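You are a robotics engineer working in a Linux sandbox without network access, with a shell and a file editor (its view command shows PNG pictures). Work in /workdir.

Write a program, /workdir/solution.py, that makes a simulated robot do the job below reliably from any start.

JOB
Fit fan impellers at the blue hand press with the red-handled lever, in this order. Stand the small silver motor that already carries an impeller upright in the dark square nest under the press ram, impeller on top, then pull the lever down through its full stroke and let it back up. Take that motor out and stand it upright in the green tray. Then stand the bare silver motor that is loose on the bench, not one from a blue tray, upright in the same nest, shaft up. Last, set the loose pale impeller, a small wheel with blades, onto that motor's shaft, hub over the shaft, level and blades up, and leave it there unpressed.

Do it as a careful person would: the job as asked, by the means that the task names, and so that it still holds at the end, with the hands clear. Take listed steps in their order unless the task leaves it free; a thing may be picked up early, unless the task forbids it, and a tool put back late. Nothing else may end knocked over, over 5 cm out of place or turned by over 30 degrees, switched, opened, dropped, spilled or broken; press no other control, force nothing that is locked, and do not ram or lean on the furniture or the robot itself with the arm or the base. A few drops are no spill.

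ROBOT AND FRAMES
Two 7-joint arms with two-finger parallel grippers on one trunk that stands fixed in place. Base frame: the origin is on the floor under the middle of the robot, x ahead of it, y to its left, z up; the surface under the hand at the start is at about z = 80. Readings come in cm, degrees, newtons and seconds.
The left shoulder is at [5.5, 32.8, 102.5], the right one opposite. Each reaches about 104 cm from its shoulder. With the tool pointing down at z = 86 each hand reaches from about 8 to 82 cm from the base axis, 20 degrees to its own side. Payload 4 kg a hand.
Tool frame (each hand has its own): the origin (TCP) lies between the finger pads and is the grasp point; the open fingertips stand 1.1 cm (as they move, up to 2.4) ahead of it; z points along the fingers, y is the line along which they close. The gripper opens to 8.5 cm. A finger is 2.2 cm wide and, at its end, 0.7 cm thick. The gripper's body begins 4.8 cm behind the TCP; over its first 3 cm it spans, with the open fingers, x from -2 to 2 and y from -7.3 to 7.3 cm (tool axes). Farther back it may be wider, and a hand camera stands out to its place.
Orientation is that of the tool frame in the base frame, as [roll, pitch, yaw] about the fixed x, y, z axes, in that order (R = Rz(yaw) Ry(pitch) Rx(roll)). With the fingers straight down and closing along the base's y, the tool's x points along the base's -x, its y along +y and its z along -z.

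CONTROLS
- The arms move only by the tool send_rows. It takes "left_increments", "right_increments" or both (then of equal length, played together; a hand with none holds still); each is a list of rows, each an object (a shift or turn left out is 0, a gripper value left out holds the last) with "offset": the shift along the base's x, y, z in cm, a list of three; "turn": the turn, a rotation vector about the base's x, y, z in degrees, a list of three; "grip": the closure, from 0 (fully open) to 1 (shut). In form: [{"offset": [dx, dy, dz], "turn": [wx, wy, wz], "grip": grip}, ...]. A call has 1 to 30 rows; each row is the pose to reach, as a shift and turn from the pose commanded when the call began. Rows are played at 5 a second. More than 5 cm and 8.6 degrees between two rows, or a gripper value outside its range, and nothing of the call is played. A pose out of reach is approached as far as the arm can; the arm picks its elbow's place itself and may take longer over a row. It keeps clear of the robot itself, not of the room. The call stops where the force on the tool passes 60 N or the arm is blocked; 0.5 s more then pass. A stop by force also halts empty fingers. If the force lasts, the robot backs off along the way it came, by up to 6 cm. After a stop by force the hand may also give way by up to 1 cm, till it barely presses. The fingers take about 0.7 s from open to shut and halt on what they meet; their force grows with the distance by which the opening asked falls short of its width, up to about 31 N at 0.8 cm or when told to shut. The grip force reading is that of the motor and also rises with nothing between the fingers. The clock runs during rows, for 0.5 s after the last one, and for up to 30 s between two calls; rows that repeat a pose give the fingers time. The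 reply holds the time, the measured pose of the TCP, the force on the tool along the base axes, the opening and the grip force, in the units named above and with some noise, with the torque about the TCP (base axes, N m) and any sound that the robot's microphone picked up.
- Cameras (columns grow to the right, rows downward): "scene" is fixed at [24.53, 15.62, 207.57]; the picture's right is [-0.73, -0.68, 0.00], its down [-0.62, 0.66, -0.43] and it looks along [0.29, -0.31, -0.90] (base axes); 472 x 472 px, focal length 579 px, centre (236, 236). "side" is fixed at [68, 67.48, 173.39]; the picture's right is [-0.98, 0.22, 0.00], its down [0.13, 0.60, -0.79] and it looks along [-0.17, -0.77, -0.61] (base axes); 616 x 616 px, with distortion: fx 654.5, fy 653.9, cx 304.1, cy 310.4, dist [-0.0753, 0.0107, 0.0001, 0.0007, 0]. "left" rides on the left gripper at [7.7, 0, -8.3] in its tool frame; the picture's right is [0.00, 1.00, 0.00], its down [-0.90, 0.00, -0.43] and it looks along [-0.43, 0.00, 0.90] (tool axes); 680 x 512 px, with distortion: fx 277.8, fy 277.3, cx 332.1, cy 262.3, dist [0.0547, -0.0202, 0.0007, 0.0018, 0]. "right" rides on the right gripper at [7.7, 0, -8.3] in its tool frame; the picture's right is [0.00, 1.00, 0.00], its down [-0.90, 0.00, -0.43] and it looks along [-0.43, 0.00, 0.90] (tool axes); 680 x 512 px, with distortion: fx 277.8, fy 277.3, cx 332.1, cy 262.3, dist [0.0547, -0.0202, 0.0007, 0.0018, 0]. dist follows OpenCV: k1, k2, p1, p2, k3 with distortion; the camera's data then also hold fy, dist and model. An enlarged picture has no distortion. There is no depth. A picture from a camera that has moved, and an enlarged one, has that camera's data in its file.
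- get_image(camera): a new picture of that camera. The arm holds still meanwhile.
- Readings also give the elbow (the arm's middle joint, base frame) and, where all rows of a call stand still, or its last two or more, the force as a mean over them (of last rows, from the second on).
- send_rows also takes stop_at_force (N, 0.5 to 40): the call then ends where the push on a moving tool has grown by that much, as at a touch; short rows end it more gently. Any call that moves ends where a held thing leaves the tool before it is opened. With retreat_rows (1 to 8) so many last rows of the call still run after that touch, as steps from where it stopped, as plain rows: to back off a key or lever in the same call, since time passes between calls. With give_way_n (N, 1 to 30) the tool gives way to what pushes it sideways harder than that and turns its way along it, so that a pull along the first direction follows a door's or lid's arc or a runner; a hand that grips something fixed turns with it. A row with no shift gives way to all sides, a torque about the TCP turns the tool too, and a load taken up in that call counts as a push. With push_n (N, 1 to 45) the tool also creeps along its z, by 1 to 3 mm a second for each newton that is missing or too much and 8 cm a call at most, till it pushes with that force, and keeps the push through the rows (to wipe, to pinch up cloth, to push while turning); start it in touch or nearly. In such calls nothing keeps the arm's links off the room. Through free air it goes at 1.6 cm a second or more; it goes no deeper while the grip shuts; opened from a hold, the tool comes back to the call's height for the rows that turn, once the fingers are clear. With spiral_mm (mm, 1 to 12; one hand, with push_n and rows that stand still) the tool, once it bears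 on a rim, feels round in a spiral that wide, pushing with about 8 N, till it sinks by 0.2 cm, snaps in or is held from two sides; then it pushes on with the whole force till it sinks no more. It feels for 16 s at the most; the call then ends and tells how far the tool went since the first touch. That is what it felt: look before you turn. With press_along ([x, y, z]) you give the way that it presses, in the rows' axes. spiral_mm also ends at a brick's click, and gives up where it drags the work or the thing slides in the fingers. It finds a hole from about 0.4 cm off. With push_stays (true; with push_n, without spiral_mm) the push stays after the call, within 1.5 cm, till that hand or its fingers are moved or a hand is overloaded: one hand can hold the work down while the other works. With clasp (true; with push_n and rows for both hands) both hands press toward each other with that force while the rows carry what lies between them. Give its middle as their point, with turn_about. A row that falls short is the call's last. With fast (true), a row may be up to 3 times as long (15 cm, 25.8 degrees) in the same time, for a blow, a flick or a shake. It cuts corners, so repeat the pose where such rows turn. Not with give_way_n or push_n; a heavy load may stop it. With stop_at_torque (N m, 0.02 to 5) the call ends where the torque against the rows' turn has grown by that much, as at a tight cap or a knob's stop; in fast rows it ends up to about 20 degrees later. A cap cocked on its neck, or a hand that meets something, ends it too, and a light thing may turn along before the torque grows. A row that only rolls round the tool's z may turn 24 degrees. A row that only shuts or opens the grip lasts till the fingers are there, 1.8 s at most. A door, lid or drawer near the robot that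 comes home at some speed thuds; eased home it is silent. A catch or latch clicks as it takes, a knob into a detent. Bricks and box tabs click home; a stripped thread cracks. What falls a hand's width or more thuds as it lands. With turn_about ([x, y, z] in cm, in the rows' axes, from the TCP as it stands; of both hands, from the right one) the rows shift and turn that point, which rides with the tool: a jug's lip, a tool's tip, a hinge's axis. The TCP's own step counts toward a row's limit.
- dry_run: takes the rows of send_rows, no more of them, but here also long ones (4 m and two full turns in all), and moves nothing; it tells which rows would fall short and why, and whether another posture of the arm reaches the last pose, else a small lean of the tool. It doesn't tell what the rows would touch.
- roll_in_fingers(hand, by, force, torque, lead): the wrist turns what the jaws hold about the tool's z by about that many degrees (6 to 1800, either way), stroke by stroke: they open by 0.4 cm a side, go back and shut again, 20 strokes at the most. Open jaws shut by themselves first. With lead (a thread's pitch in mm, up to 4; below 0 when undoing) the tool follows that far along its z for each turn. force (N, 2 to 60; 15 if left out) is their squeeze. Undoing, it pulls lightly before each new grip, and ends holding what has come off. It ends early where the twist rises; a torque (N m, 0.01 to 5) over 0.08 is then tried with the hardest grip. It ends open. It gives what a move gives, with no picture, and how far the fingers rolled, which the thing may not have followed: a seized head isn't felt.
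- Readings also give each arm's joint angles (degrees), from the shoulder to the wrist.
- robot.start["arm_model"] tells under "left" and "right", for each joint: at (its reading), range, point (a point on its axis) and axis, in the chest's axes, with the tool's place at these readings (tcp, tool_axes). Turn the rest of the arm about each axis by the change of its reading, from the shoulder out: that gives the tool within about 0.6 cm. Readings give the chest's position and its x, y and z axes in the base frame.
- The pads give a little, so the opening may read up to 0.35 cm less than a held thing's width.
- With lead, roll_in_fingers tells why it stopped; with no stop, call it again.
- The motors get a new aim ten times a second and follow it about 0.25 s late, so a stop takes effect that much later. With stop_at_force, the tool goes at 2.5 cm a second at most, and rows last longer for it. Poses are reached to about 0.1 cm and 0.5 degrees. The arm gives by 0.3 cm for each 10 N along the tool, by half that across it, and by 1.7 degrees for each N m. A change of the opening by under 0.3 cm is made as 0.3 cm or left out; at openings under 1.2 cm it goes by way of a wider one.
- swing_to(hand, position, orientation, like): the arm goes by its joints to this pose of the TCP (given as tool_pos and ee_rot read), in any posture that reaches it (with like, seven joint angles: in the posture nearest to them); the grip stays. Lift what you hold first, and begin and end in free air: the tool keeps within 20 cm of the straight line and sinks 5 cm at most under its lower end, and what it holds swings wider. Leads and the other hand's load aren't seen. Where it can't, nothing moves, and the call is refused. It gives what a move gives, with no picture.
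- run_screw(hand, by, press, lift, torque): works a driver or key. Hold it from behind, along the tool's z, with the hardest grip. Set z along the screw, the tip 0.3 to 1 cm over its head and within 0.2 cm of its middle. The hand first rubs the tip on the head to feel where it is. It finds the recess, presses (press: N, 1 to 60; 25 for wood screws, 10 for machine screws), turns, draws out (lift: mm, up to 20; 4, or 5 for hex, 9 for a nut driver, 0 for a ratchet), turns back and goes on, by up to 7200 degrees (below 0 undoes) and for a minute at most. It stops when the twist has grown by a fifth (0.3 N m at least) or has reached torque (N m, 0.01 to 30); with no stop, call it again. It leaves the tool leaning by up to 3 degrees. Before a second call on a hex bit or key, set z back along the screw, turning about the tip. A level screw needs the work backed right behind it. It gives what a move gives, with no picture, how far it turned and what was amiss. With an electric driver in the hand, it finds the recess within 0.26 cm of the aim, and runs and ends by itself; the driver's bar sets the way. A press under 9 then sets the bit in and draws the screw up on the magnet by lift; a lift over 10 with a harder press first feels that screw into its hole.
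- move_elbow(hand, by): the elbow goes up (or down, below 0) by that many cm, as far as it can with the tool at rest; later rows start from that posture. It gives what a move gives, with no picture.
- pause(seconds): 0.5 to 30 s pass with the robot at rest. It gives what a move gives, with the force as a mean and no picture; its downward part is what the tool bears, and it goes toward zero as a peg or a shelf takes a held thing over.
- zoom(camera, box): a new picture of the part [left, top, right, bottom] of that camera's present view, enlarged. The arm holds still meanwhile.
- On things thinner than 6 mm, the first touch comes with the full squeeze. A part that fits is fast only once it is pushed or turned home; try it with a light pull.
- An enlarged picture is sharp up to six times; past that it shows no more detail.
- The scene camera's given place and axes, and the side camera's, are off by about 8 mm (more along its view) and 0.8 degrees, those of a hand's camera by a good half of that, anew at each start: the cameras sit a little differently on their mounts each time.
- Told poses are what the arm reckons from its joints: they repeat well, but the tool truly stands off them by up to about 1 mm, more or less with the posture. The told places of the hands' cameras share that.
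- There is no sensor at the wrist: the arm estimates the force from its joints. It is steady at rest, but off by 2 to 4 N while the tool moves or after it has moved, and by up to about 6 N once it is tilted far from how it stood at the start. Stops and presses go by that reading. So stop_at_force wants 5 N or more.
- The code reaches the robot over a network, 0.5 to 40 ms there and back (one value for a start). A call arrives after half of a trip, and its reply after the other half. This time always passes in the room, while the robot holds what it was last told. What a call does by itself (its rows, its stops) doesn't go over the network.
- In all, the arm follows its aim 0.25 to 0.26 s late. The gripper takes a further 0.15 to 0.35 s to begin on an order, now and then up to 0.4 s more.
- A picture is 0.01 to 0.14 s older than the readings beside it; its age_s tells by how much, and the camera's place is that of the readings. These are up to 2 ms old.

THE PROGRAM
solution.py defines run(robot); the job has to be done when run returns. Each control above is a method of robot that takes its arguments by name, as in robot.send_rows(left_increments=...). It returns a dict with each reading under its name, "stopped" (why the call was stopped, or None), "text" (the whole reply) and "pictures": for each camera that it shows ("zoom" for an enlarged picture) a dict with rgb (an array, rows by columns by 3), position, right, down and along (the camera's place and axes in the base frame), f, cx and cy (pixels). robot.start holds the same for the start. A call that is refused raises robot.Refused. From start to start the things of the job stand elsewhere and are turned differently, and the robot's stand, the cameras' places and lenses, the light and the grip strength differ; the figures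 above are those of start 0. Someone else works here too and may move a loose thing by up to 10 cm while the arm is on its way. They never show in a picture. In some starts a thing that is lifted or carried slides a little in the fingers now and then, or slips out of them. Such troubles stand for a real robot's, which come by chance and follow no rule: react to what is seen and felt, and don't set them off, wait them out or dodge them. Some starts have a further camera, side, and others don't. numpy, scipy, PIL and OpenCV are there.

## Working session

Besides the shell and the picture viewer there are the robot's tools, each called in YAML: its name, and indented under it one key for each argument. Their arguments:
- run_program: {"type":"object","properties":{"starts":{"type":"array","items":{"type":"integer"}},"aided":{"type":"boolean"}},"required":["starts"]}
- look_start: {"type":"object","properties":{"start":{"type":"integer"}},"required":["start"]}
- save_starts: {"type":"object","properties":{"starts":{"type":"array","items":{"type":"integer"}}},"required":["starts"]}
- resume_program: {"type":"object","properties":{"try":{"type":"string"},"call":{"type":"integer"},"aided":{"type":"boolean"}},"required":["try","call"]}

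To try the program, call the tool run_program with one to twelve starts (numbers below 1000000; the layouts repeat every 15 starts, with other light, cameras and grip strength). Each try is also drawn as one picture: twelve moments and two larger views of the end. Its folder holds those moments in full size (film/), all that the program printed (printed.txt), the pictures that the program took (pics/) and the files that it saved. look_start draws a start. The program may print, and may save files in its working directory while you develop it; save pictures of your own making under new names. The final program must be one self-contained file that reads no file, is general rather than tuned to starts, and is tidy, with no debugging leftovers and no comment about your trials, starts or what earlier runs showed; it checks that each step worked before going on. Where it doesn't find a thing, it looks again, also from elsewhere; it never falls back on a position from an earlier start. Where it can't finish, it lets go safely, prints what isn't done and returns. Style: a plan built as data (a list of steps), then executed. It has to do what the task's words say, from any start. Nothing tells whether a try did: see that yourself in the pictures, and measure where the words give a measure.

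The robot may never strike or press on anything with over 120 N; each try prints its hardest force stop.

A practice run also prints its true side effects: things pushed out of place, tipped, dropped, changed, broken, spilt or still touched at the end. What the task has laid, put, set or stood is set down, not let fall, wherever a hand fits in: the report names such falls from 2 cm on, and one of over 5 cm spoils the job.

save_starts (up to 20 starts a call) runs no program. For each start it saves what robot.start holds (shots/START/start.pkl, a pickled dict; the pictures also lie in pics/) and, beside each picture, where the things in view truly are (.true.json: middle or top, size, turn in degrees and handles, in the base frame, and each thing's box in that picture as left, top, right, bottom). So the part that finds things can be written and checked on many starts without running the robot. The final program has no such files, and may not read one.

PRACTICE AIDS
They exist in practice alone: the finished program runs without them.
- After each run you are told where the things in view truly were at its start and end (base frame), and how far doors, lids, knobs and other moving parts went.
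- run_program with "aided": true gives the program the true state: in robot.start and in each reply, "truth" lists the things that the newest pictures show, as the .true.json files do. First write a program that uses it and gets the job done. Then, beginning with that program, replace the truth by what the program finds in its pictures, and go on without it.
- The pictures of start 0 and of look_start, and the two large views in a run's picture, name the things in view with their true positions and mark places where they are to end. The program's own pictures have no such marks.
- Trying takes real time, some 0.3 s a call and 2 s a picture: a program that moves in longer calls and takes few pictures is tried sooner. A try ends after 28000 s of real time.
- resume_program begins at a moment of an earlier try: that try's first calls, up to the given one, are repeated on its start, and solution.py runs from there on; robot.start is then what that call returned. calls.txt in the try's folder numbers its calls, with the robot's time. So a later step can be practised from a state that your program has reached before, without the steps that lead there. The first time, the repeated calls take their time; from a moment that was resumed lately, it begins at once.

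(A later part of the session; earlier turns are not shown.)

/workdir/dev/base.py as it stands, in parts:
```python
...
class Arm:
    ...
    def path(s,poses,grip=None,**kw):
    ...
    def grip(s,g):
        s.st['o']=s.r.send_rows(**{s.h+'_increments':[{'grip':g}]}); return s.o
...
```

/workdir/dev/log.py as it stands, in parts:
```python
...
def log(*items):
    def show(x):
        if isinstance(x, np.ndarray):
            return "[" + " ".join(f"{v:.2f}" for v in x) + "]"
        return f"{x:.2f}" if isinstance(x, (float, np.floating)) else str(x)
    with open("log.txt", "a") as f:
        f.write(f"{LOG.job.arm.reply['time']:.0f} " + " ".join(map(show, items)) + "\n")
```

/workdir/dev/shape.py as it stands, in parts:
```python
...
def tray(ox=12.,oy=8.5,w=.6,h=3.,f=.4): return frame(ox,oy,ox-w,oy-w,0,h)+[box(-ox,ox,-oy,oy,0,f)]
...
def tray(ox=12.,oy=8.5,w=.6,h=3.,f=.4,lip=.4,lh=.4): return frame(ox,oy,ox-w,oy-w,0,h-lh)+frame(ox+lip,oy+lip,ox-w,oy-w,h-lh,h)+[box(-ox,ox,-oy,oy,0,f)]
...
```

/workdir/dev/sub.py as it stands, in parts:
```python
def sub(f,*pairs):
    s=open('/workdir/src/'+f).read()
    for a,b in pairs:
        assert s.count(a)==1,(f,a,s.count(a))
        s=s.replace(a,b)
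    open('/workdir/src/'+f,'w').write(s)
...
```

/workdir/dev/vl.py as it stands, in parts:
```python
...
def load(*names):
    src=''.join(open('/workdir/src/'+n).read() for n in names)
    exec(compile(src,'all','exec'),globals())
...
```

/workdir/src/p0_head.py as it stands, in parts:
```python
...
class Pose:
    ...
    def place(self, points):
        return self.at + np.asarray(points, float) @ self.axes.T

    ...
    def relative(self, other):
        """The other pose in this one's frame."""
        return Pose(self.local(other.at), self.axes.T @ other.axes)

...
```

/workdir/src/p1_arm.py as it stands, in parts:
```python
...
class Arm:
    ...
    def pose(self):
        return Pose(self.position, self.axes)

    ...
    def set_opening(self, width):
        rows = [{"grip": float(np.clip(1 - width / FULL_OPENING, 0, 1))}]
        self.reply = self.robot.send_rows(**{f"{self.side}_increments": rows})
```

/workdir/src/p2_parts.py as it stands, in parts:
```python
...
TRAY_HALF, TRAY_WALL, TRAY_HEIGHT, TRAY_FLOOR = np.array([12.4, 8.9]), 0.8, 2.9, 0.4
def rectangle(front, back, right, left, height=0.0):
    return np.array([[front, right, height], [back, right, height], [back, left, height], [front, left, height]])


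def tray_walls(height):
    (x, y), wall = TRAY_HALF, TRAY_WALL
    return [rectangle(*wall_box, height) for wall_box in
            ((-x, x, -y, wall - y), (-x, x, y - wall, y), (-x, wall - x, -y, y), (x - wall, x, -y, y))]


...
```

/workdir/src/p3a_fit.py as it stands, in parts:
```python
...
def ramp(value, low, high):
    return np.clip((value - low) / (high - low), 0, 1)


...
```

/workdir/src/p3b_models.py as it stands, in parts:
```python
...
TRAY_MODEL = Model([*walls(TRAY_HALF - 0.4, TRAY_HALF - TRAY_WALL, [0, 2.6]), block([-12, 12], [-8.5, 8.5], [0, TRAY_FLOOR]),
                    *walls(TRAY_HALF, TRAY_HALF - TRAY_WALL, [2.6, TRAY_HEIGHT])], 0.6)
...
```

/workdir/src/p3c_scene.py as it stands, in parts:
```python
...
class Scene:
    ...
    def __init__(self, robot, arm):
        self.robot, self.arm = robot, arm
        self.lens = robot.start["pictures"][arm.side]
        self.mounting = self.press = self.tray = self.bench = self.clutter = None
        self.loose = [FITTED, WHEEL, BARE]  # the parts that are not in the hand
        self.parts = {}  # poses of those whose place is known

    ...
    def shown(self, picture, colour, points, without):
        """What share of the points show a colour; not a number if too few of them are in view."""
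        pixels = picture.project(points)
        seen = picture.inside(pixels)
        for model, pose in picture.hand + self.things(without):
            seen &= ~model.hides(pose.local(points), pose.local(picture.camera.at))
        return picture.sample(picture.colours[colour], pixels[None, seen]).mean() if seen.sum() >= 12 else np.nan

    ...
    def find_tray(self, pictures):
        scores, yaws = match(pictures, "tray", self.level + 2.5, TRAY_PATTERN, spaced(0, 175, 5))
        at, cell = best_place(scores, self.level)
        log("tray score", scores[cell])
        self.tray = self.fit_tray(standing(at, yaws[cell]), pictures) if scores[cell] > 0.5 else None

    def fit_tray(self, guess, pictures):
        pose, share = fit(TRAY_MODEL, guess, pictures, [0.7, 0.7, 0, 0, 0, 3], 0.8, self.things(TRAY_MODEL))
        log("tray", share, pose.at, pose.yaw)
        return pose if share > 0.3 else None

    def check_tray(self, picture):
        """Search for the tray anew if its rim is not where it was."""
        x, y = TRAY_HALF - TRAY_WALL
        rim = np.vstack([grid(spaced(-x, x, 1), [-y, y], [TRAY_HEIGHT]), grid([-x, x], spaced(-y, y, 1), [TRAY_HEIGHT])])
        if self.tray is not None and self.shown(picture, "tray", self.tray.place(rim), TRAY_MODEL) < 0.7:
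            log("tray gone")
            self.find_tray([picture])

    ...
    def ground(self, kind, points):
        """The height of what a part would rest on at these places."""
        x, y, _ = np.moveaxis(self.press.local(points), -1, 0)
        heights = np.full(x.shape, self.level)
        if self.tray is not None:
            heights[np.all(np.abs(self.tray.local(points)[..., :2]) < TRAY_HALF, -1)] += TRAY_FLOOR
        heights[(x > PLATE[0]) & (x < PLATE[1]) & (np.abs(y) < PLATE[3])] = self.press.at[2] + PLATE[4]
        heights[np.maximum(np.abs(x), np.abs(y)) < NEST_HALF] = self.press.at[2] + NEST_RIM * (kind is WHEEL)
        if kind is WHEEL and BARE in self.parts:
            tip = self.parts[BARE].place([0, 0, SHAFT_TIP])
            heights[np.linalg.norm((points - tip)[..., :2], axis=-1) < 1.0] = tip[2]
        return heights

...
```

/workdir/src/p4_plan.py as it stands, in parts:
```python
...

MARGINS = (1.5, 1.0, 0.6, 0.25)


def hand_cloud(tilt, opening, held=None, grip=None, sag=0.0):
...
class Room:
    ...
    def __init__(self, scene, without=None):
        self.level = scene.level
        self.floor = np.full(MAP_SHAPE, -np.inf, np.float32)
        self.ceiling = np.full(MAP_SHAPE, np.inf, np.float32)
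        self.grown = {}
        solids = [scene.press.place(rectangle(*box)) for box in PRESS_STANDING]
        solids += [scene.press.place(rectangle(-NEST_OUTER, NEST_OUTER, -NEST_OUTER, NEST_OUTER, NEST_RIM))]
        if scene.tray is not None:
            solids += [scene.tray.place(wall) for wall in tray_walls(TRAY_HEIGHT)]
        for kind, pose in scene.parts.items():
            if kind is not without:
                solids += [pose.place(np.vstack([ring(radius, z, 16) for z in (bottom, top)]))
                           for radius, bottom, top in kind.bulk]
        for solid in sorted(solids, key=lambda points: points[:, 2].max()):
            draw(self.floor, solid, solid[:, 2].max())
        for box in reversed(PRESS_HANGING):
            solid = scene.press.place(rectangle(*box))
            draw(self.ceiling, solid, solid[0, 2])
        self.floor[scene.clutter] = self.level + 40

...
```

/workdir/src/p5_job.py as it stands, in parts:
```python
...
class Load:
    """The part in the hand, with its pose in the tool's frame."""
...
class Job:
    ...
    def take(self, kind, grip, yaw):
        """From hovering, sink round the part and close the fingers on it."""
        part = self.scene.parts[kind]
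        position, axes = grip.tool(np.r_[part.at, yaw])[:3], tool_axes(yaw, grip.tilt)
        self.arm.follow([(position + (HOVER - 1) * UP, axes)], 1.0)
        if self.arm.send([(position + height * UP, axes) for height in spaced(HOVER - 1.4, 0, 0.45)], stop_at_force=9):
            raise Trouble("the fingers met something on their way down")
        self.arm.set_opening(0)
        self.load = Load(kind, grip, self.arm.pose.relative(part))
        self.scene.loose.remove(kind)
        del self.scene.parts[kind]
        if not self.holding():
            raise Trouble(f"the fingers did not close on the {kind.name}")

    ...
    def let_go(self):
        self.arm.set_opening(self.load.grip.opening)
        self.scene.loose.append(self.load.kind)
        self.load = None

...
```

```bash
cd /workdir; cat src/p3a_fit.py src/p3b_models.py dev/log.py mk.sh
```

```text
# ------------------------------------------------------------------------------ pictures and fits

CELL = 0.25
MAP_CORNER, MAP_SHAPE = np.array([-10.0, -80.0]), (480, 720)
MAP_POINTS = np.dstack([MAP_CORNER + CELL * np.dstack(np.indices(MAP_SHAPE)), np.zeros(MAP_SHAPE)])


def cell_of(point):
    return tuple(np.clip(np.round((point[:2] - MAP_CORNER) / CELL), 0, np.subtract(MAP_SHAPE, 1)).astype(int))


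def draw(chart, points, value, corner=MAP_CORNER):
    """Fill the outline of the points, seen from above, on a map."""
    cells = np.round(16 * (points[:, :2] - corner) / CELL).astype(np.int32)
    return cv2.fillConvexPoly(chart, cv2.convexHull(cells[:, ::-1].copy()), float(value), shift=4)


def disc(radius):
    return cv2.getStructuringElement(cv2.MORPH_ELLIPSE, (2 * round(radius / CELL) + 1,) * 2)


def ramp(value, low, high):
    return np.clip((value - low) / (high - low), 0, 1)


class Picture:
    """A picture from a camera at a known pose; hand is the gripper in it, as a model and its pose."""

    def __init__(self, data, camera, hand=()):
        self.camera, self.hand = camera, list(hand)
        self.focal = np.array([data["f"], data.get("fy", data["f"])])
        self.centre = np.array([data["cx"], data["cy"]]) - 0.5
        self.distortion = np.array(data.get("dist", [0.0] * 5))
        self.rgb = cv2.GaussianBlur(np.asarray(data["rgb"], np.float32), (0, 0), 0.8)
        self.size = np.array(self.rgb.shape[1::-1])

    def project(self, points):
        """Pixels of points; far outside the picture for points that are not well in front."""
        x, y, z = np.moveaxis(self.camera.local(points), -1, 0)
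        front = z > 0.45 * np.hypot(x, y)
        x, y = x / np.where(front, z, 1e9), y / np.where(front, z, 1e9)
        k1, k2, p1, p2, k3 = self.distortion
        r2 = x * x + y * y
        gain = 1 + r2 * (k1 + r2 * (k2 + r2 * k3)) + 2 * (p1 * y + p2 * x)
        pixels = np.stack([x * gain + p2 * r2, y * gain + p1 * r2], -1) * self.focal + self.centre
        return np.where(front[..., None], pixels, -1e4)

    def inside(self, pixels):
        return np.all((pixels > 3) & (pixels < self.size - 4), -1)

    @staticmethod
    def sample(image, pixels, **border):
        return cv2.remap(image, pixels.astype(np.float32), None, cv2.INTER_LINEAR, **border)

    @cached_property
    def colours(self):
        """How much each pixel looks like bench or tray, like the tray, like the press and like a part."""
        red, green, blue = np.moveaxis(np.log(self.rgb + 4), -1, 0)
        greenness, blueness = green - (red + blue) / 2, blue - red
        greenish = ramp(greenness, 0.11, 0.19) * ramp(blueness, -0.5, -0.3)
        grey = ramp(np.abs(greenness), 0.19, 0.11) * ramp(np.abs(blueness), 0.55, 0.35)
        return {"green": greenish, "tray": greenish * ramp(greenness, 0.42, 0.54),
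                "blue": (1 - greenish) * ramp(blueness, 0.35, 0.55), "pale": grey * ramp(green, 4.1, 4.4),
                "blueness": blueness}

    def uncovered(self, things):
        """Which pixels show none of these things, each a model and its pose."""
        columns, rows = self.size // 4
        pixels = 4 * grid(range(rows), range(columns))[:, ::-1] + 1.5
        rays = cv2.undistortPoints((pixels - self.centre) / self.focal, np.eye(3), self.distortion)[:, 0]
        far = self.camera.place(100 * np.column_stack([rays, np.ones(len(rays))]))
        covered = np.zeros(len(far), bool)
        for model, pose in things:
            covered |= model.hides(pose.local(far), pose.local(self.camera.at))
        clear = cv2.erode(np.float32(~covered).reshape(rows, columns), None)
        return cv2.resize(clear, tuple(self.size))

    @cached_property
    def past_hand(self):
        return self.uncovered(self.hand)

    def chart(self, image, height):
        """An image of the picture's size, laid onto the map of a level plane; 0 where nothing is seen."""
        return self.sample(image, self.project(MAP_POINTS + height * UP))

    def edges_across(self, pixels, normals, reach):
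        """Offsets and strengths (0 to 1) of the edges that cross each normal within reach."""
        offsets = np.arange(-reach - 2, reach + 3)
        lines = pixels[:, None] + offsets[:, None] * normals[:, None]
        along = normals[:, None, ::-1] * [1, -1]
        profiles = sum(self.sample(self.rgb, lines + side * along, borderMode=cv2.BORDER_REPLICATE)
                       for side in (-2, 0, 2)) / 3
        slope = np.linalg.norm(profiles[:, 2:] - profiles[:, :-2], axis=-1)
        before, at, after = slope[:, :-2], slope[:, 1:-1], slope[:, 2:]
        peak = (at > before) & (at >= after)
        shift = np.where(peak, 0.5 * (after - before) / np.maximum(2 * at - before - after, 1e-9), 0)
        contrast = at / (profiles[:, 2:-2].mean(-1) + 25)
        return offsets[2:-2] + shift, peak * contrast ** 2 / (contrast ** 2 + 0.07 ** 2)


class Model:
    """A thing as convex solids, each given by its corners, with sample points along their edges."""

    def __init__(self, solids, spacing):
        self.planes, samples = [], []
        for corners in solids:
            hull = spatial.ConvexHull(corners)
            self.planes.append(np.unique(hull.equations.round(6), axis=0))
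            normals = hull.equations[:, :3]
            for face, corner in np.ndindex(hull.simplices.shape):
                other = hull.neighbors[face, corner]
                if other > face and normals[face] @ normals[other] < 0.9999:
                    first, last = corners[np.delete(hull.simplices[face], corner)]
                    count = round(np.linalg.norm(last - first) / spacing)
                    samples += [(first + t * (last - first), unit(last - first), normals[face], normals[other])
                                for t in (np.arange(count) + 0.5) / max(count, 1)]
        self.points, self.tangents, *self.faces = np.swapaxes(samples, 0, 1)

    def hides(self, points, eye):
        """Which points lie behind the solids, all in the model's frame."""
        hidden = np.zeros(len(points), bool)
        for planes in self.planes:
            depth = points @ planes[:, :3].T + planes[:, 3] + 0.01
            rate = (eye - points) @ planes[:, :3].T + 1e-12
            enter = np.where(rate < 0, -depth / rate, 0).max(1)
            hidden |= enter < np.where(rate > 0, -depth / rate, 1).min(1)
        return hidden

    def visible(self, pose, picture, others):
        """Points and tangents of the outline and of the sharp edges that the picture can show."""
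        eye = pose.local(picture.camera.at)
        first, second = (np.sum(normal * (eye - self.points), 1) > 0 for normal in self.faces)
        sharp = np.sum(self.faces[0] * self.faces[1], 1) < 0.78
        chosen = np.flatnonzero(((first != second) | first & sharp)
                                & picture.inside(picture.project(pose.place(self.points))))
        for model, at in [(self, pose), *picture.hand, *others]:
            chosen = chosen[~model.hides(at.local(pose.place(self.points[chosen])), at.local(picture.camera.at))]
        return pose.place(self.points[chosen]), self.tangents[chosen] @ pose.axes.T


def fit(model, pose, pictures, freedom, reach, others=()):
    """Move a model until its edges lie on those in the pictures; gives the pose and the share that do.

    freedom is how far the first pose may be off (three shifts, three turns; 0 holds one fixed),
    reach how many cm away an edge is looked for at first, and others are things that may hide it.
    """
    freedom = np.array(freedom) * [1, 1, 1, *[np.radians(1)] * 3]
    pivot, total, share = model.points.mean(0), np.zeros(6), 0.0
    for near in (reach, reach / 2.5, reach / 6, 0):
        terms = []
        for picture in pictures:
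            points, tangents = model.visible(pose, picture, others)
            if len(points) < 8:
                continue
            pixels = picture.project(points)
            rates = np.stack([picture.project(points + 0.01 * way) - pixels for way in np.eye(3)], -1) / 0.01
            normals = unit(np.einsum("nij,nj->ni", rates, tangents)[:, ::-1] * [1, -1])
            pull = np.einsum("ni,nij->nj", normals, rates)
            spread = max(near * np.median(np.linalg.norm(pull, axis=1)) / 2, 1.5)
            jacobian = np.hstack([pull, np.cross(points - pose.place(pivot), pull)]) * freedom
            terms.append((jacobian, spread, *picture.edges_across(pixels, normals, int(2.5 * spread) + 2)))
        if not terms:
            return pose, 0.0
        step = np.zeros(6)
        for narrowing in np.geomspace(1, 0.5, 7):
            matrix, vector, matched = np.eye(6), -total, []
            for jacobian, spread, offsets, strengths in terms:
                sigma = spread * narrowing
                votes = strengths * np.exp(-0.5 * ((offsets - (jacobian @ step)[:, None]) / sigma) ** 2)
                weights = 1 / (votes.sum(1) + 0.15) / sigma ** 2
                matrix += jacobian.T @ (jacobian * (weights * votes.sum(1))[:, None])
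                vector += jacobian.T @ (weights * np.sum(votes * offsets, 1))
                matched.append(votes.max(1))
            step = np.linalg.solve(matrix, vector)
        total, share = total + step, np.concatenate(matched).mean()
        rotation, middle = turn(np.degrees(step * freedom)[3:]), pose.place(pivot)
        pose = Pose(middle + (step * freedom)[:3] + rotation @ (pose.at - middle), rotation @ pose.axes)
    return pose, share


def share_of(fitted):
    return fitted[1]


def match(pictures, colour, height, pattern, yaws=(0.0,), others=()):
    """Maps of how well a pattern fits a colour at that height (1 at best), and at which yaw.

    The pattern is a list of outlines drawn one over the other, each with the weight of its field:
    above 0 where the colour should be, below 0 where it should not. What shows one of the other
    things does not count as that colour.
    """
    votes = sum(each.chart(np.dstack([2 * each.colours[colour] * each.uncovered(others) - 1, np.ones_like(each.past_hand)])
                           * each.past_hand[..., None], height) for each in pictures)
    chart = votes[..., 0] / np.maximum(votes[..., 1], 1)
    half = round(max(np.linalg.norm(outline, axis=1).max() for outline, _ in pattern) / CELL)
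    scores = []
    for yaw in yaws:
        fields = np.full((2 * half + 1,) * 2, -1, np.float32)
        for number, (outline, _) in enumerate(pattern):
            draw(fields, outline @ turn(yaw * UP).T, number, corner=-half * CELL)
        kernel = sum(weight * (fields == number) / np.sum(fields == number) for number, (_, weight) in enumerate(pattern))
        scores.append(cv2.filter2D(chart, -1, kernel, borderType=cv2.BORDER_CONSTANT))
    return np.max(scores, axis=0), np.array(yaws)[np.argmax(scores, axis=0)]


def block(x, y, z):
    return grid(x, y, z)


def turned(profile, sides):
    """Corners of a round solid, from its (radius, height) pairs."""
    return np.vstack([ring(radius, height, sides) for radius, height in profile])


def walls(outer, inner, heights):
    (x, y), (i, j) = outer, inner
    return [solid for side in (-1, 1) for solid in (block([-x, x], [side * j, side * y], heights),
                                                    block([side * i, side * x], [-y, y], heights))]


def pad_model(opening):
    """Both finger pads in the tool's frame: a light plate and its dark rubber, rounded at the tip."""
    tip, arc = pad_tip(opening), np.radians([0, 30, 60, 90])
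    half = np.vstack([[1.1, tip - 3.74], np.column_stack([0.6 + 0.5 * np.cos(arc), tip - 0.5 + 0.5 * np.sin(arc)])])
    outline = np.vstack([half, half * [-1, 1]])
    return Model([np.array([[x, side * (opening / 2 + y), z] for x, z in outline for y in layer])
                  for side in (-1, 1) for layer in ((0, 0.147), (0.147, 0.655))], 0.1)


def gripper_model(opening):
    """The gripper in the tool's frame, roughly: it only serves to tell what the camera cannot see."""
    tip, inner = pad_tip(opening), opening / 2
    solids = [block([-3.9, 3.9], [-2.2, 2.2], [-12, -6.2])]
    for side in ([1, 1, 1], [1, -1, 1]):
        solids += [block([-1.15, 1.15], [inner - 0.03, inner + 0.7], [tip - 3.8, tip + 0.03]) * side,
                   np.vstack([block([-0.9, 0.9], [inner + 0.6, inner + 1.3], [tip - 0.6]),
                              block([-1.4, 1.4], [inner + 0.1, inner + 2.0], [tip - 4.0])]) * side,
                   np.vstack([block([-1.9, 1.9], [inner + 0.1, inner + 2.6], [tip - 4.3]),
                              block([-2.0, 2.0], [0.6, 8.5], [-8.5])]) * side]
    return Model(solids, 5.0)


WHEEL_MODEL = Model([turned([(2.55, 0), (2.59, 0.04), (2.59, 0.11), (2.55, 0.15)], 24),
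                     turned([(0.49, 0.15), (0.49, 1.46), (0.4, WHEEL_HEIGHT)], 12)]
                    + [block([0.735, 0.858], [0.648, 2.355], [0.15, 1.35]) @ turn(blade * BLADE_PITCH * UP)
                       for blade in range(11)], 0.2)
MOTOR_MODEL = Model([turned([(1.32, 0), (1.4, 0.08), (1.4, 0.22), (1.35, 0.27)], 20),
                     turned([(1.38, 0.27), (1.38, 3.685), (1.265, MOTOR_BODY)], 20),
                     turned([(0.475, MOTOR_BODY), (0.475, 4.05), (0.425, 4.1)], 12),
                     turned([(0.123, 4.1), (0.123, SHAFT_TIP)], 10)], 0.1)
PRESS_MODEL = Model([np.vstack([block([-5.6, 14.35], [-7.5, 7.5], [-NEST_HEIGHT, -0.8]),
                                block([-6.1, 14.85], [-8, 8], [-3.3, -1.3])]),
                     *walls((2.65, 2.65), (2.13, 2.13), [-0.8, 0.5]), block([-2.6, 2.6], [-2.6, 2.6], [-0.8, 0]),
                     *[turned([(0.57, -0.8), (0.57, -0.5)], 10) + bolt for bolt in grid([-4.6, 13], [-6.5, 6.5], [0])],
                     np.vstack([block([6.87, 14], [-3.2, 3.2], [-0.8]), block([5.5, 12], [-3.2, 3.2], [16.5])]),
                     block([-1.2, 1.2], [-1.2, 1.2], [11.3, 16.5]), block([-3.2, 12], [-3.7, 3.7], [16.5, 24.8])], 0.4)
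TRAY_MODEL = Model([*walls(TRAY_HALF - 0.4, TRAY_HALF - TRAY_WALL, [0, 2.6]), block([-12, 12], [-8.5, 8.5], [0, TRAY_FLOOR]),
                    *walls(TRAY_HALF, TRAY_HALF - TRAY_WALL, [2.6, TRAY_HEIGHT])], 0.6)
BULKS = {kind: Model([turned([(radius, bottom), (radius, top)], 12) for radius, bottom, top in kind.bulk], 1.0)
         for kind in (FITTED, PRESSED, BARE, WHEEL)}

PRESS_PATTERN = [(rectangle(-10, 6, -12, 12), -0.3), (rectangle(-6.5, 6, -8.5, 8.5), 0),
                 (rectangle(-5.6, 6, -7.5, 7.5), 0.45), (rectangle(-2.6, 2.6, -2.6, 2.6), -0.25)]
TRAY_PATTERN = [(rectangle(-15, 15, -11.5, 11.5), -0.5), (rectangle(-12.4, 12.4, -8.9, 8.9), 0.5)]
WHEEL_PATTERN = [(ring(radius, 0, 24), weight) for radius, weight in ((3.9, -0.5), (2.9, 0), (2.4, 0.35), (1.7, 0.15))]
MOTOR_PATTERN = [(ring(radius, 0, 24), weight)
                 for radius, weight in ((2.4, -0.4), (1.6, 0), (1.15, 0.45), (0.6, 0), (0.35, -0.15))]




class LOG:
    job = None


def log(*items):
    def show(x):
        if isinstance(x, np.ndarray):
            return "[" + " ".join(f"{v:.2f}" for v in x) + "]"
        return f"{x:.2f}" if isinstance(x, (float, np.floating)) else str(x)
    with open("log.txt", "a") as f:
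        f.write(f"{LOG.job.arm.reply['time']:.0f} " + " ".join(map(show, items)) + "\n")
cat src/p0_head.py src/p1_arm.py src/p2_parts.py src/p3a_fit.py src/p3b_models.py src/p3c_scene.py src/p4_plan.py src/p5_job.py dev/log.py $1 > solution.py
```

```bash
cd /workdir; cat runs/024_start3/log.txt; echo ------; cat runs/024_start4/log.txt; ls runs/024_start3
```

```text
18 press 0.87 0.49 [68.22 8.01 83.80] 0.05
18 candidate motor with the loose impeller 0.95 [51.50 9.00 80.10]
20 motor with the loose impeller 0.65 [51.70 8.91 80.28] 0.25
20    snapped [51.77 8.79 80.00]
20 candidate impeller 0.90 [45.50 -3.25 80.10]
21 impeller 0.68 [45.45 -3.18 80.26] 0.10
21    snapped [45.47 -3.38 80.00]
21 candidate bare motor 0.89 [44.75 20.50 80.10]
22 bare motor 0.63 [44.69 20.57 80.10] 0.21
22    snapped [44.69 20.55 80.00]
30 press 0.83 0.51 [68.05 8.09 83.98] 0.10
30 tray score 0.80
30 tray 0.60 [40.06 -24.62 80.18] 43.85
30 DONE look over the bench
54 motor with the loose impeller 0.67 [51.66 8.85 80.21] 0.21
54    snapped [51.65 8.87 80.18]
64 motor with the loose impeller 0.72 [68.02 8.07 86.17] 0.41
67 motor with the loose impeller 0.72 [68.02 8.13 84.43] 0.32
67   off [-0.03 0.04 0.45]
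69   touch [0.01 0.02 0.02] [-0.30 0.70 3.00]
78 motor with the loose impeller 0.67 [68.07 8.12 84.07] 0.32
78    snapped [68.08 8.14 83.98]
78 DONE stand the motor that carries an impeller in the nest
79 motor with the loose impeller 0.68 [68.07 8.12 84.06] 0.29
79    snapped [68.08 8.14 83.98]
79 wheel height 0.08
98 lever 87 86.77 4.07
102 >> heard: thud
102 lever 99 97.88 7.75
103 lever 102 100.23 10.70
104 lever 105 101.00 23.24
125 motor with the loose impeller 0.67 [68.07 8.10 83.59] 0.27
125    snapped [67.84 8.10 84.06]
125 wheel height -0.47
125 DONE pull the lever through its stroke and let it back up
130 pressed motor 0.69 [68.06 8.09 84.08] 0.27
130    snapped [68.05 8.10 84.06]
142 tray gone
142 tray score 0.17
142 at [46.30 -20.90 86.92 25.11] 2.73
146 pressed motor 0.74 [55.33 -17.90 81.87] 0.60
149 pressed motor 0.74 [55.32 -17.87 80.86] 0.61
149   off [0.02 0.03 0.60]
151   touch [0.00 -0.03 0.42] [0.70 -0.70 3.20]
179 tray score 0.83
179 tray 0.59 [45.48 -21.66 80.26] 44.40
179 DONE stand that motor in the green tray
202 bare motor 0.63 [44.67 20.52 80.08] 0.21
202    snapped [44.62 20.48 80.26]
214 bare motor 0.58 [68.07 8.00 83.92] 1.03
216 bare motor 0.53 [68.10 8.11 84.55] 1.49
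216   off [0.04 0.03 0.49]
219   touch [-0.05 0.00 -0.13] [-0.20 0.50 2.00]
226 bare motor 0.59 [67.92 8.14 83.94] 0.72
226    snapped [67.82 8.13 84.06]
226 DONE stand the bare motor in the nest
234 impeller 0.69 [45.44 -3.17 80.20] 0.09
234    snapped [45.43 -3.16 80.26]
246 bare motor 0.52 [67.87 8.15 83.96] 0.00
248 impeller 0.70 [59.84 8.05 85.78] 0.20
252 impeller 0.71 [67.87 8.19 89.90] 0.22
252   off [0.05 0.06 0.54]
255   touch [0.00 -0.00 -0.01] [0.90 0.80 2.60]
261 impeller 0.72 [67.80 8.16 89.34] 0.21
261    snapped [67.78 8.16 89.36]
261 DONE set the loose impeller on its shaft
263 DONE take the hand away
------
21 press 0.87 0.50 [67.86 8.17 83.80] 0.12
21 candidate motor with the loose impeller 0.92 [58.75 27.50 80.10]
23 motor with the loose impeller 0.66 [59.13 27.50 80.09] 0.06
23    snapped [59.17 27.51 80.00]
23 candidate impeller 0.96 [49.75 -0.25 80.10]
24 impeller 0.71 [49.93 -0.55 80.04] 0.14
24    snapped [49.94 -0.58 80.00]
24 candidate bare motor 0.93 [43.25 -7.75 80.10]
26 bare motor 0.58 [43.35 -7.65 80.12] 1.07
26    snapped [43.37 -7.83 80.00]
33 press 0.85 0.53 [67.90 8.16 83.78] 0.12
33 tray score 0.61
33 tray 0.68 [35.14 -25.02 79.98] 153.68
33 DONE look over the bench
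58 motor with the loose impeller 0.71 [59.27 27.49 80.04] 0.15
58    snapped [59.29 27.50 79.98]
69 motor with the loose impeller 0.69 [67.32 7.92 84.64] 19.91
72 motor with the loose impeller 0.70 [67.92 8.15 84.75] 19.93
72   off [0.01 -0.02 0.97]
76   touch [0.02 -0.03 0.48] [-1.00 -0.20 5.30]
88 motor with the loose impeller 0.73 [67.85 8.03 83.83] 0.03
88    snapped [67.88 8.02 83.78]
88 DONE stand the motor that carries an impeller in the nest
90 motor with the loose impeller 0.71 [67.85 8.03 83.84] 0.03
90    snapped [67.88 8.02 83.78]
90 wheel height 0.06
108 lever 87 86.85 4.64
112 >> heard: thud
112 lever 99 98.19 8.49
114 lever 102 100.12 13.71
116 lever 105 100.85 26.57
135 motor with the loose impeller 0.71 [67.86 8.02 83.31] 0.06
135    snapped [67.62 8.03 83.84]
135 wheel height -0.52
135 DONE pull the lever through its stroke and let it back up
140 pressed motor 0.72 [67.86 8.03 83.78] 0.05
140    snapped [67.83 8.05 83.84]
151 STOP stopped in row 28 (left hand): the held thing left the tool; the commanded pose is now the measured one 1 [52.96 -23.86 85.15] 0.00
151 at [52.96 -23.86 85.15 -62.33] 0.00
175 candidate pressed motor 0.65 [75.75 28.75 80.14]
176 no fit pressed motor [75.75 28.75 80.14]
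180 tray score 0.61
180 tray 0.64 [35.12 -25.01 80.04] 153.65
192 tray score 0.79
192 tray 0.64 [35.12 -25.00 80.04] 153.63
192 at [35.98 36.02 107.98 -0.24] 8.52
203 candidate pressed motor 0.69 [75.75 28.75 80.14]
205 no fit pressed motor [75.75 28.75 80.14]
208 tray score 0.61
208 tray 0.63 [35.11 -24.99 80.04] 153.67
220 tray score 0.79
220 tray 0.63 [35.12 -25.00 80.04] 153.61
220 at [35.94 35.98 107.98 -0.10] 8.52
234 candidate pressed motor 0.66 [75.50 28.75 80.14]
235 no fit pressed motor [75.50 28.75 80.14]
239 tray score 0.61
239 tray 0.63 [35.14 -24.97 80.04] 153.74
251 tray score 0.79
251 tray 0.64 [35.13 -24.98 80.04] 153.66
251 at [36.01 36.02 107.99 -0.16] 8.52
262 candidate pressed motor 0.66 [75.75 28.75 80.14]
264 no fit pressed motor [75.75 28.75 80.14]
268 tray score 0.61
268 tray 0.69 [35.11 -25.00 80.04] 153.66
280 tray score 0.79
280 tray 0.67 [35.12 -25.00 80.04] 153.64
280 at [35.97 36.01 107.93 -0.30] 8.52
calls.txt
film
film.png
log.txt
pics
printed.txt
solution.py
```

```bash
cd /workdir; cat runs/024_start3/printed.txt; sed -n 60,100p runs/024_start3/calls.txt | cut -c1-220; ls runs/024_start3/film runs/024_start3/pics
```

```text
Trouble while trying to stand that motor in the green tray: the tray is not where it was.
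The job is done.
60 101.7 s send_rows
61 103.0 s send_rows
62 104.3 s send_rows
63 107.4 s send_rows
64 114.0 s send_rows
65 115.7 s send_rows
66 118.0 s send_rows
67 124.0 s send_rows
68 125.0 s pause
69 125.0 s zoom
70 127.5 s send_rows
71 128.5 s pause
72 128.5 s get_image
73 129.5 s pause
74 129.5 s zoom
75 130.7 s send_rows
76 133.8 s send_rows
77 135.1 s send_rows
78 141.1 s send_rows
79 142.1 s pause
80 142.1 s get_image
81 145.3 s send_rows
82 146.3 s pause
83 146.3 s zoom
84 148.0 s send_rows
85 149.0 s pause
86 149.0 s zoom
87 151.1 s send_rows
88 152.4 s send_rows
89 154.4 s send_rows
90 155.4 s pause
91 155.4 s get_image
92 159.5 s send_rows
93 162.1 s swing_to
94 164.6 s swing_to
95 168.4 s send_rows
96 169.6 s send_rows
97 170.9 s send_rows
98 171.9 s pause
99 171.9 s get_image
100 174.5 s send_rows
runs/024_start3/film:
00_0s.png
01_20s.png
02_35s.png
03_58s.png
04_76s.png
05_98s.png
06_114s.png
07_141s.png
08_168s.png
09_200s.png
10_225s.png
11_263s.png

runs/024_start3/pics:
000_left.json
000_left.png
000_right.json
000_right.png
000_scene.json
000_scene.png
000_side.json
000_side.png
011_zoom.json
011_zoom.png
013_left.json
013_left.png
016_zoom.json
016_zoom.png
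018_zoom.json
018_zoom.png
020_zoom.json
020_zoom.png
024_left.json
024_left.png
027_left.json
027_left.png
040_left.json
040_left.png
042_zoom.json
042_zoom.png
050_zoom.json
050_zoom.png
053_zoom.json
053_zoom.png
061_left.json
061_left.png
063_zoom.json
063_zoom.png
065_zoom.json
065_zoom.png
086_zoom.json
086_zoom.png
089_left.json
089_left.png
091_zoom.json
091_zoom.png
099_left.json
099_left.png
102_zoom.json
102_zoom.png
106_zoom.json
106_zoom.png
111_left.json
111_left.png
121_left.json
121_left.png
124_left.json
124_left.png
128_left.json
128_left.png
139_left.json
139_left.png
141_zoom.json
141_zoom.png
148_zoom.json
148_zoom.png
151_zoom.json
151_zoom.png
158_left.json
158_left.png
160_zoom.json
160_zoom.png
164_left.json
164_left.png
166_zoom.json
166_zoom.png
173_zoom.json
173_zoom.png
175_zoom.json
175_zoom.png
179_zoom.json
179_zoom.png
185_left.json
185_left.png
187_zoom.json
187_zoom.png
```

View /workdir/runs/024_start3/film.png

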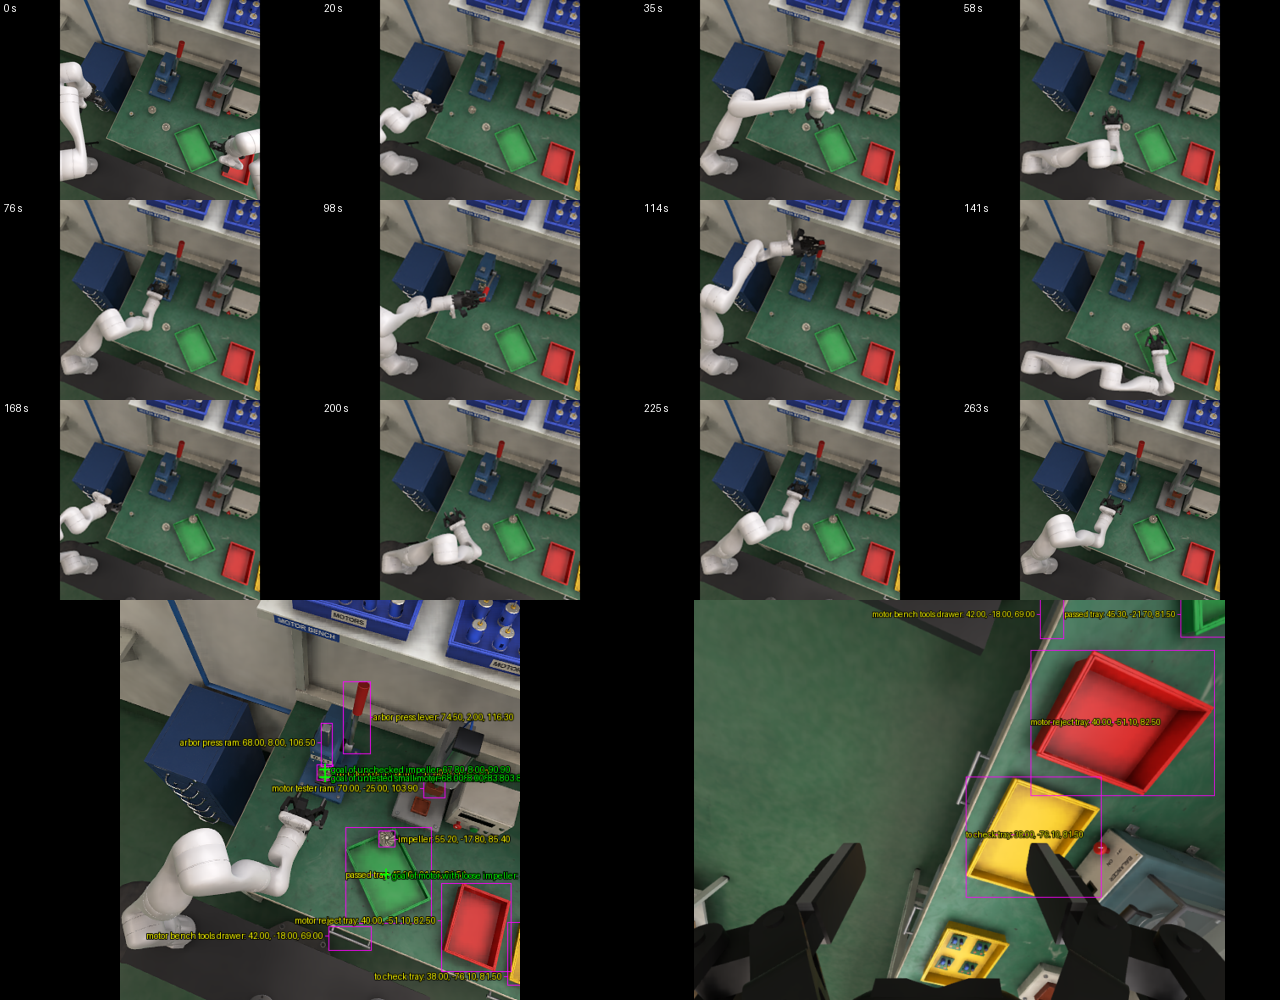

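```bash
cd /workdir; python - <<'E'
from PIL import Image
a=[Image.open(f'runs/024_start3/film/{n}.png').convert('RGB') for n in ('06_114s','07_141s')]
b=[Image.open(f'runs/024_start3/pics/{n}.png').convert('RGB') for n in ('089_left','099_left')]
print([x.size for x in a+b])
W=Image.new('RGB',(1360,1100))
for i,x in enumerate(a): W.paste(x.resize((588,588)),(680*i,0))
for i,x in enumerate(b): W.paste(x,(680*i,588))
W.save('v/t.png')
E
```

```text
[(640, 400), (640, 400), (680, 512), (680, 512)]
```

View /workdir/v/t.png

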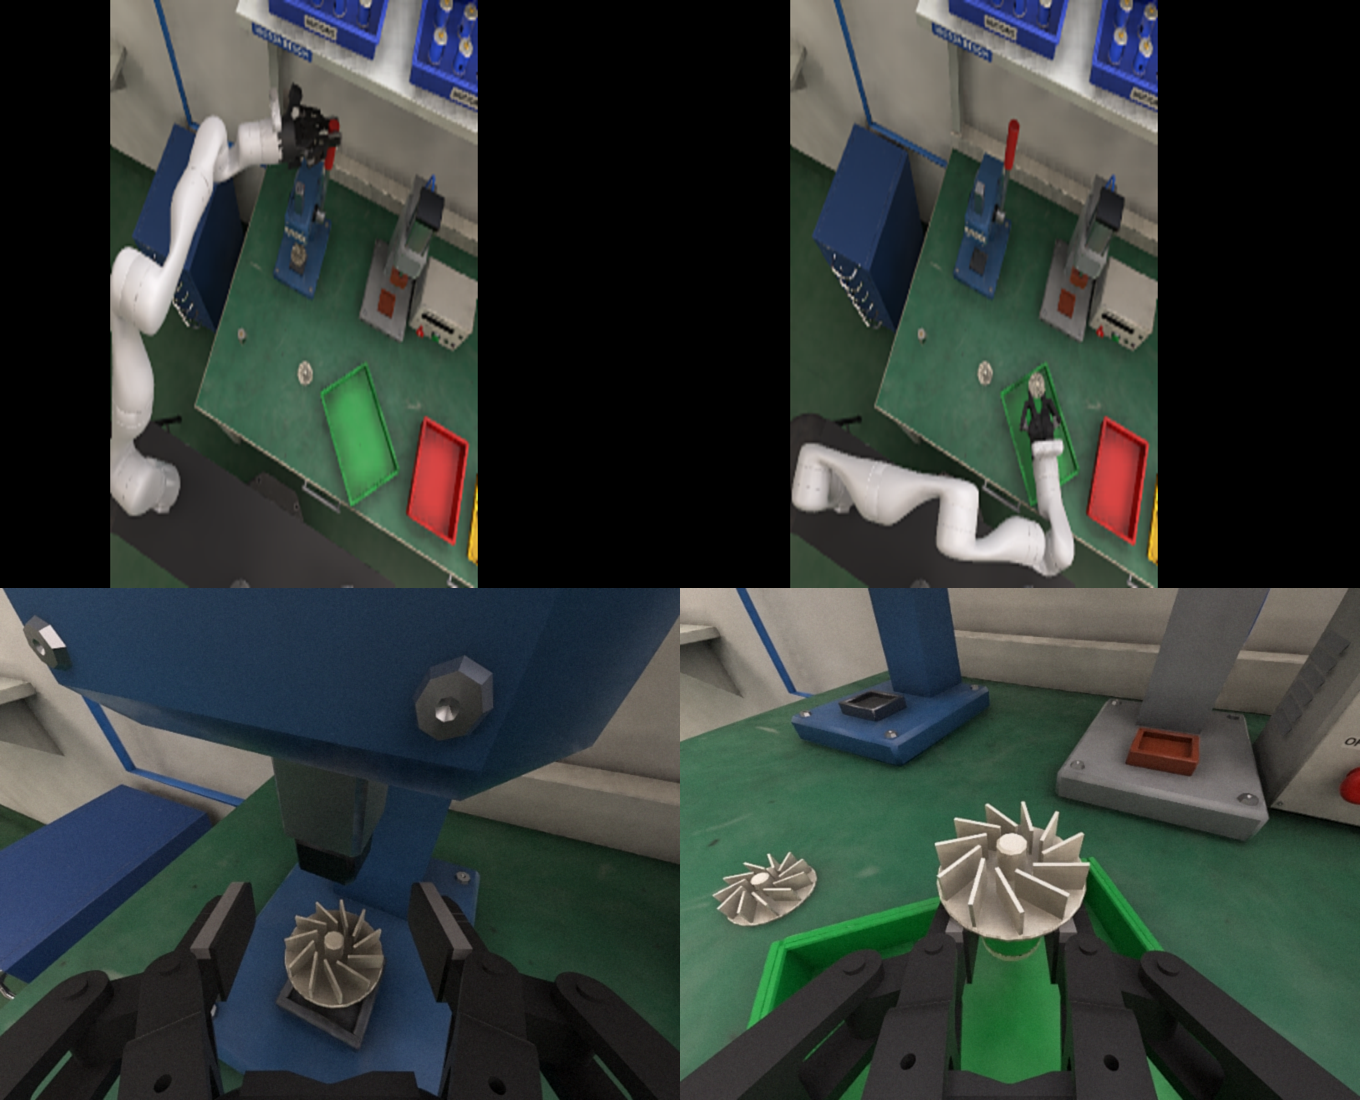

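```bash
cd /workdir; ls runs; grep -n "gone\|no fit\|STOP" runs/*/log.txt | grep -v 024_start4 | cut -c1-200; python - <<'E'
import pickle,glob
f=sorted(glob.glob('shots/*/start.pkl'))
print(len(f))
s=pickle.load(open(f[0],'rb'))
print(s['arm_model']['left']['range'])
E
sed -n '/STOP/,$p' runs/024_start7/log.txt | head -60
```

```text
002_start0
003_start0
004_start0
005_start0
006_start0
007_start0
008_start0
009_start0
010_start0
011_start0
012_start0
013_start1
014_start1
015_start1
016_start0
017_start1
017_start14
017_start2
018_start0
018_start12
018_start13
018_start29
018_start3
018_start8
018_start9
019_start30
019_start31
019_start32
019_start33
019_start34
019_start35
019_start36
019_start37
019_start38
019_start39
019_start40
019_start41
020_start42
020_start43
020_start44
021_start0
022_start0
023_start0
023_start1
023_start2
024_start3
024_start4
024_start5
024_start6
024_start7
024_start8
runs/021_start0/log.txt:50:152 no fit pressed motor [51.15 -49.70 80.30]
runs/021_start0/log.txt:65:210 no fit bare motor [67.92 3.15 83.80]
runs/021_start0/log.txt:76:240 gone bare motor
runs/021_start0/log.txt:83:263 gone bare motor
runs/021_start0/log.txt:90:304 gone bare motor
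runs/021_start0/log.txt:93:323 gone bare motor
runs/021_start0/log.txt:100:346 gone bare motor
runs/021_start0/log.txt:107:390 gone bare motor
runs/021_start0/log.txt:110:408 gone bare motor
runs/021_start0/log.txt:117:432 gone bare motor
runs/021_start0/log.txt:120:451 gone bare motor
runs/021_start0/log.txt:127:475 gone bare motor
runs/021_start0/log.txt:130:494 gone bare motor
runs/021_start0/log.txt:138:519 gone bare motor
runs/021_start0/log.txt:145:561 gone bare motor
runs/021_start0/log.txt:148:580 gone bare motor
runs/021_start0/log.txt:155:604 gone bare motor
runs/021_start0/log.txt:158:623 gone bare motor
runs/021_start0/log.txt:165:646 gone bare motor
runs/021_start0/log.txt:168:666 gone bare motor
runs/021_start0/log.txt:175:690 gone bare motor
runs/021_start0/log.txt:178:709 gone bare motor
runs/021_start0/log.txt:185:732 gone bare motor
runs/021_start0/log.txt:193:776 gone bare motor
runs/021_start0/log.txt:200:818 gone bare motor
runs/021_start0/log.txt:203:837 gone bare motor
runs/021_start0/log.txt:210:860 gone bare motor
runs/021_start0/log.txt:213:880 gone bare motor
runs/021_start0/log.txt:220:904 gone bare motor
runs/021_start0/log.txt:227:946 gone bare motor
runs/021_start0/log.txt:234:988 gone bare motor
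runs/021_start0/log.txt:237:1007 gone bare motor
runs/021_start0/log.txt:245:1032 gone bare motor
runs/021_start0/log.txt:252:1076 gone bare motor
runs/021_start0/log.txt:259:1117 gone bare motor
runs/021_start0/log.txt:266:1158 gone bare motor
runs/021_start0/log.txt:273:1198 gone bare motor
runs/021_start0/log.txt:276:1216 gone bare motor
runs/021_start0/log.txt:283:1239 gone bare motor
runs/023_start1/log.txt:44:163 tray gone
runs/024_start3/log.txt:38:142 tray gone
runs/024_start7/log.txt:56:213 STOP stopped in row 21 (left hand): the held thing left the tool; the commanded pose is now the measured one 1 [61.24 13.10 85.30] 3.33
runs/024_start7/log.txt:63:231 STOP stopped in row 8 (left hand): the held thing left the tool; the commanded pose is now the measured one 1 [64.28 13.14 87.67] 2.96
15
[[-175.0, 175.0], [-126.0, 126.0], [-175.0, 175.0], [2.0, 145.0], [-175.0, 175.0], [-117.0, 117.0], [-175.0, 175.0]]
213 STOP stopped in row 21 (left hand): the held thing left the tool; the commanded pose is now the measured one 1 [61.24 13.10 85.30] 3.33
213 at [61.24 13.10 85.30 -18.88] 3.33
217 candidate impeller 0.97 [59.50 11.50 80.17]
219 impeller 0.68 [59.66 11.44 80.09] 0.20
219    snapped [59.66 11.44 80.07]
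223 impeller 0.71 [59.64 11.48 80.09] 0.13
223    snapped [59.65 11.48 80.07]
231 STOP stopped in row 8 (left hand): the held thing left the tool; the commanded pose is now the measured one 1 [64.28 13.14 87.67] 2.96
231 at [64.28 13.14 87.67 -0.18] 2.96
236 candidate impeller 0.90 [63.25 13.25 80.17]
237 impeller 0.72 [63.43 13.27 80.09] 0.11
237    snapped [63.44 13.27 80.07]
241 impeller 0.69 [63.41 13.30 80.07] 0.11
241    snapped [63.41 13.30 80.07]
250 bare motor 0.55 [72.97 13.09 83.78] 0.00
252 impeller 0.68 [64.86 13.09 85.65] 0.05
256 impeller 0.71 [72.84 13.08 89.58] 0.10
256   off [-0.05 -0.01 0.42]
259   touch [0.01 -0.10 -0.02] [-2.10 -1.30 -0.50]
263   touch [0.06 0.03 -0.02] [-0.80 -1.30 -0.30]
266   touch [-0.04 -0.02 -0.02] [-2.40 -0.70 1.20]
269   touch [0.02 0.04 -0.03] [-1.70 -1.20 -1.40]
272   touch [0.01 -0.00 -0.03] [-1.90 -1.10 -1.80]
279 impeller 0.74 [72.92 13.18 89.17] 0.02
279    snapped [72.92 13.18 89.17]
279 DONE set the loose impeller on its shaft
281 DONE take the hand away
```

```bash
cd /workdir; cat dev/sub.py; python - <<'E'
import sys; sys.path.insert(0,'dev')
from sub import *
sub('src/p3a_fit.py',('''"""How much each pixel looks like bench or tray, like the tray, like the press and like a part."""''','''"""How much each pixel looks like the bench's mat, the tray, either, the press and a part."""'''),
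('''        return {"green": greenish, "tray": greenish * ramp(greenness, 0.42, 0.54),
''','''        vivid = ramp(greenness, 0.42, 0.54)
        return {"mat": greenish * (1 - vivid), "tray": greenish * vivid, "green": greenish,
'''))
sub('src/p3c_scene.py',('''"""Search for the tray anew if its rim is not where it was."""''','''"""Search for the tray anew if bare bench shows where its rim was."""'''),
('''        if self.tray is not None and self.shown(picture, "tray", self.tray.place(rim), TRAY_MODEL) < 0.7:
''','''        if self.tray is not None:
            log("tray mat share", self.shown(picture, "mat", self.tray.place(rim), TRAY_MODEL))
        if self.tray is not None and self.shown(picture, "mat", self.tray.place(rim), TRAY_MODEL) > 0.25:
'''),
('''        self.tray = self.fit_tray(''','''        self.former_tray = self.tray or self.former_tray
        self.tray = self.fit_tray('''),
('''self.mounting = self.press = self.tray = self.bench''','''self.mounting = self.press = self.tray = self.former_tray = self.bench'''))
sub('src/p4_plan.py',('''            solids += [scene.tray.place(wall) for wall in tray_walls(TRAY_HEIGHT)]
''','''            solids += [scene.tray.place(wall) for wall in tray_walls(TRAY_HEIGHT)]
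        elif scene.former_tray is not None:
            x, y = TRAY_HALF + MOVED_AT_MOST
            solids += [scene.former_tray.place(rectangle(-x, x, -y, y, TRAY_HEIGHT))]
'''),('''MARGINS = (1.5, 1.0, 0.6, 0.25)
''','''MARGINS = (1.5, 1.0, 0.6, 0.25)
MOVED_AT_MOST = 10.0  # how far someone else may have shifted a thing
'''))
sub('src/p5_job.py',('''        self.load = Load(kind, grip, self.arm.pose.relative(part))
''','''        log("TAKEN", kind.name, grip, self.arm.opening)
        self.load = Load(kind, grip, self.arm.pose.relative(part))
'''),('''        self.arm.set_opening(self.load.grip.opening)
''','''        log("LETGO")
        self.arm.set_opening(self.load.grip.opening)
'''))
E
sh mk.sh; python -c "import solution"
```

```text
def sub(f,*pairs):
    s=open('/workdir/src/'+f).read()
    for a,b in pairs:
        assert s.count(a)==1,(f,a,s.count(a))
        s=s.replace(a,b)
    open('/workdir/src/'+f,'w').write(s)
def between(f,a,b,new):
    s=open('/workdir/src/'+f).read(); assert s.count(a)==1,(f,a,s.count(a)); i=s.index(a); j=s.index(b,i) if b else len(s)
    open('/workdir/src/'+f,'w').write(s[:i]+new+s[j:])Traceback (most recent call last):
  File "<stdin>", line 3, in <module>
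  File "/workdir/dev/sub.py", line 2, in sub
    s=open('/workdir/src/'+f).read()
      ~~~~^^^^^^^^^^^^^^^^^^^
FileNotFoundError: [Errno 2] No such file or directory: '/workdir/src/src/p3a_fit.py'
```

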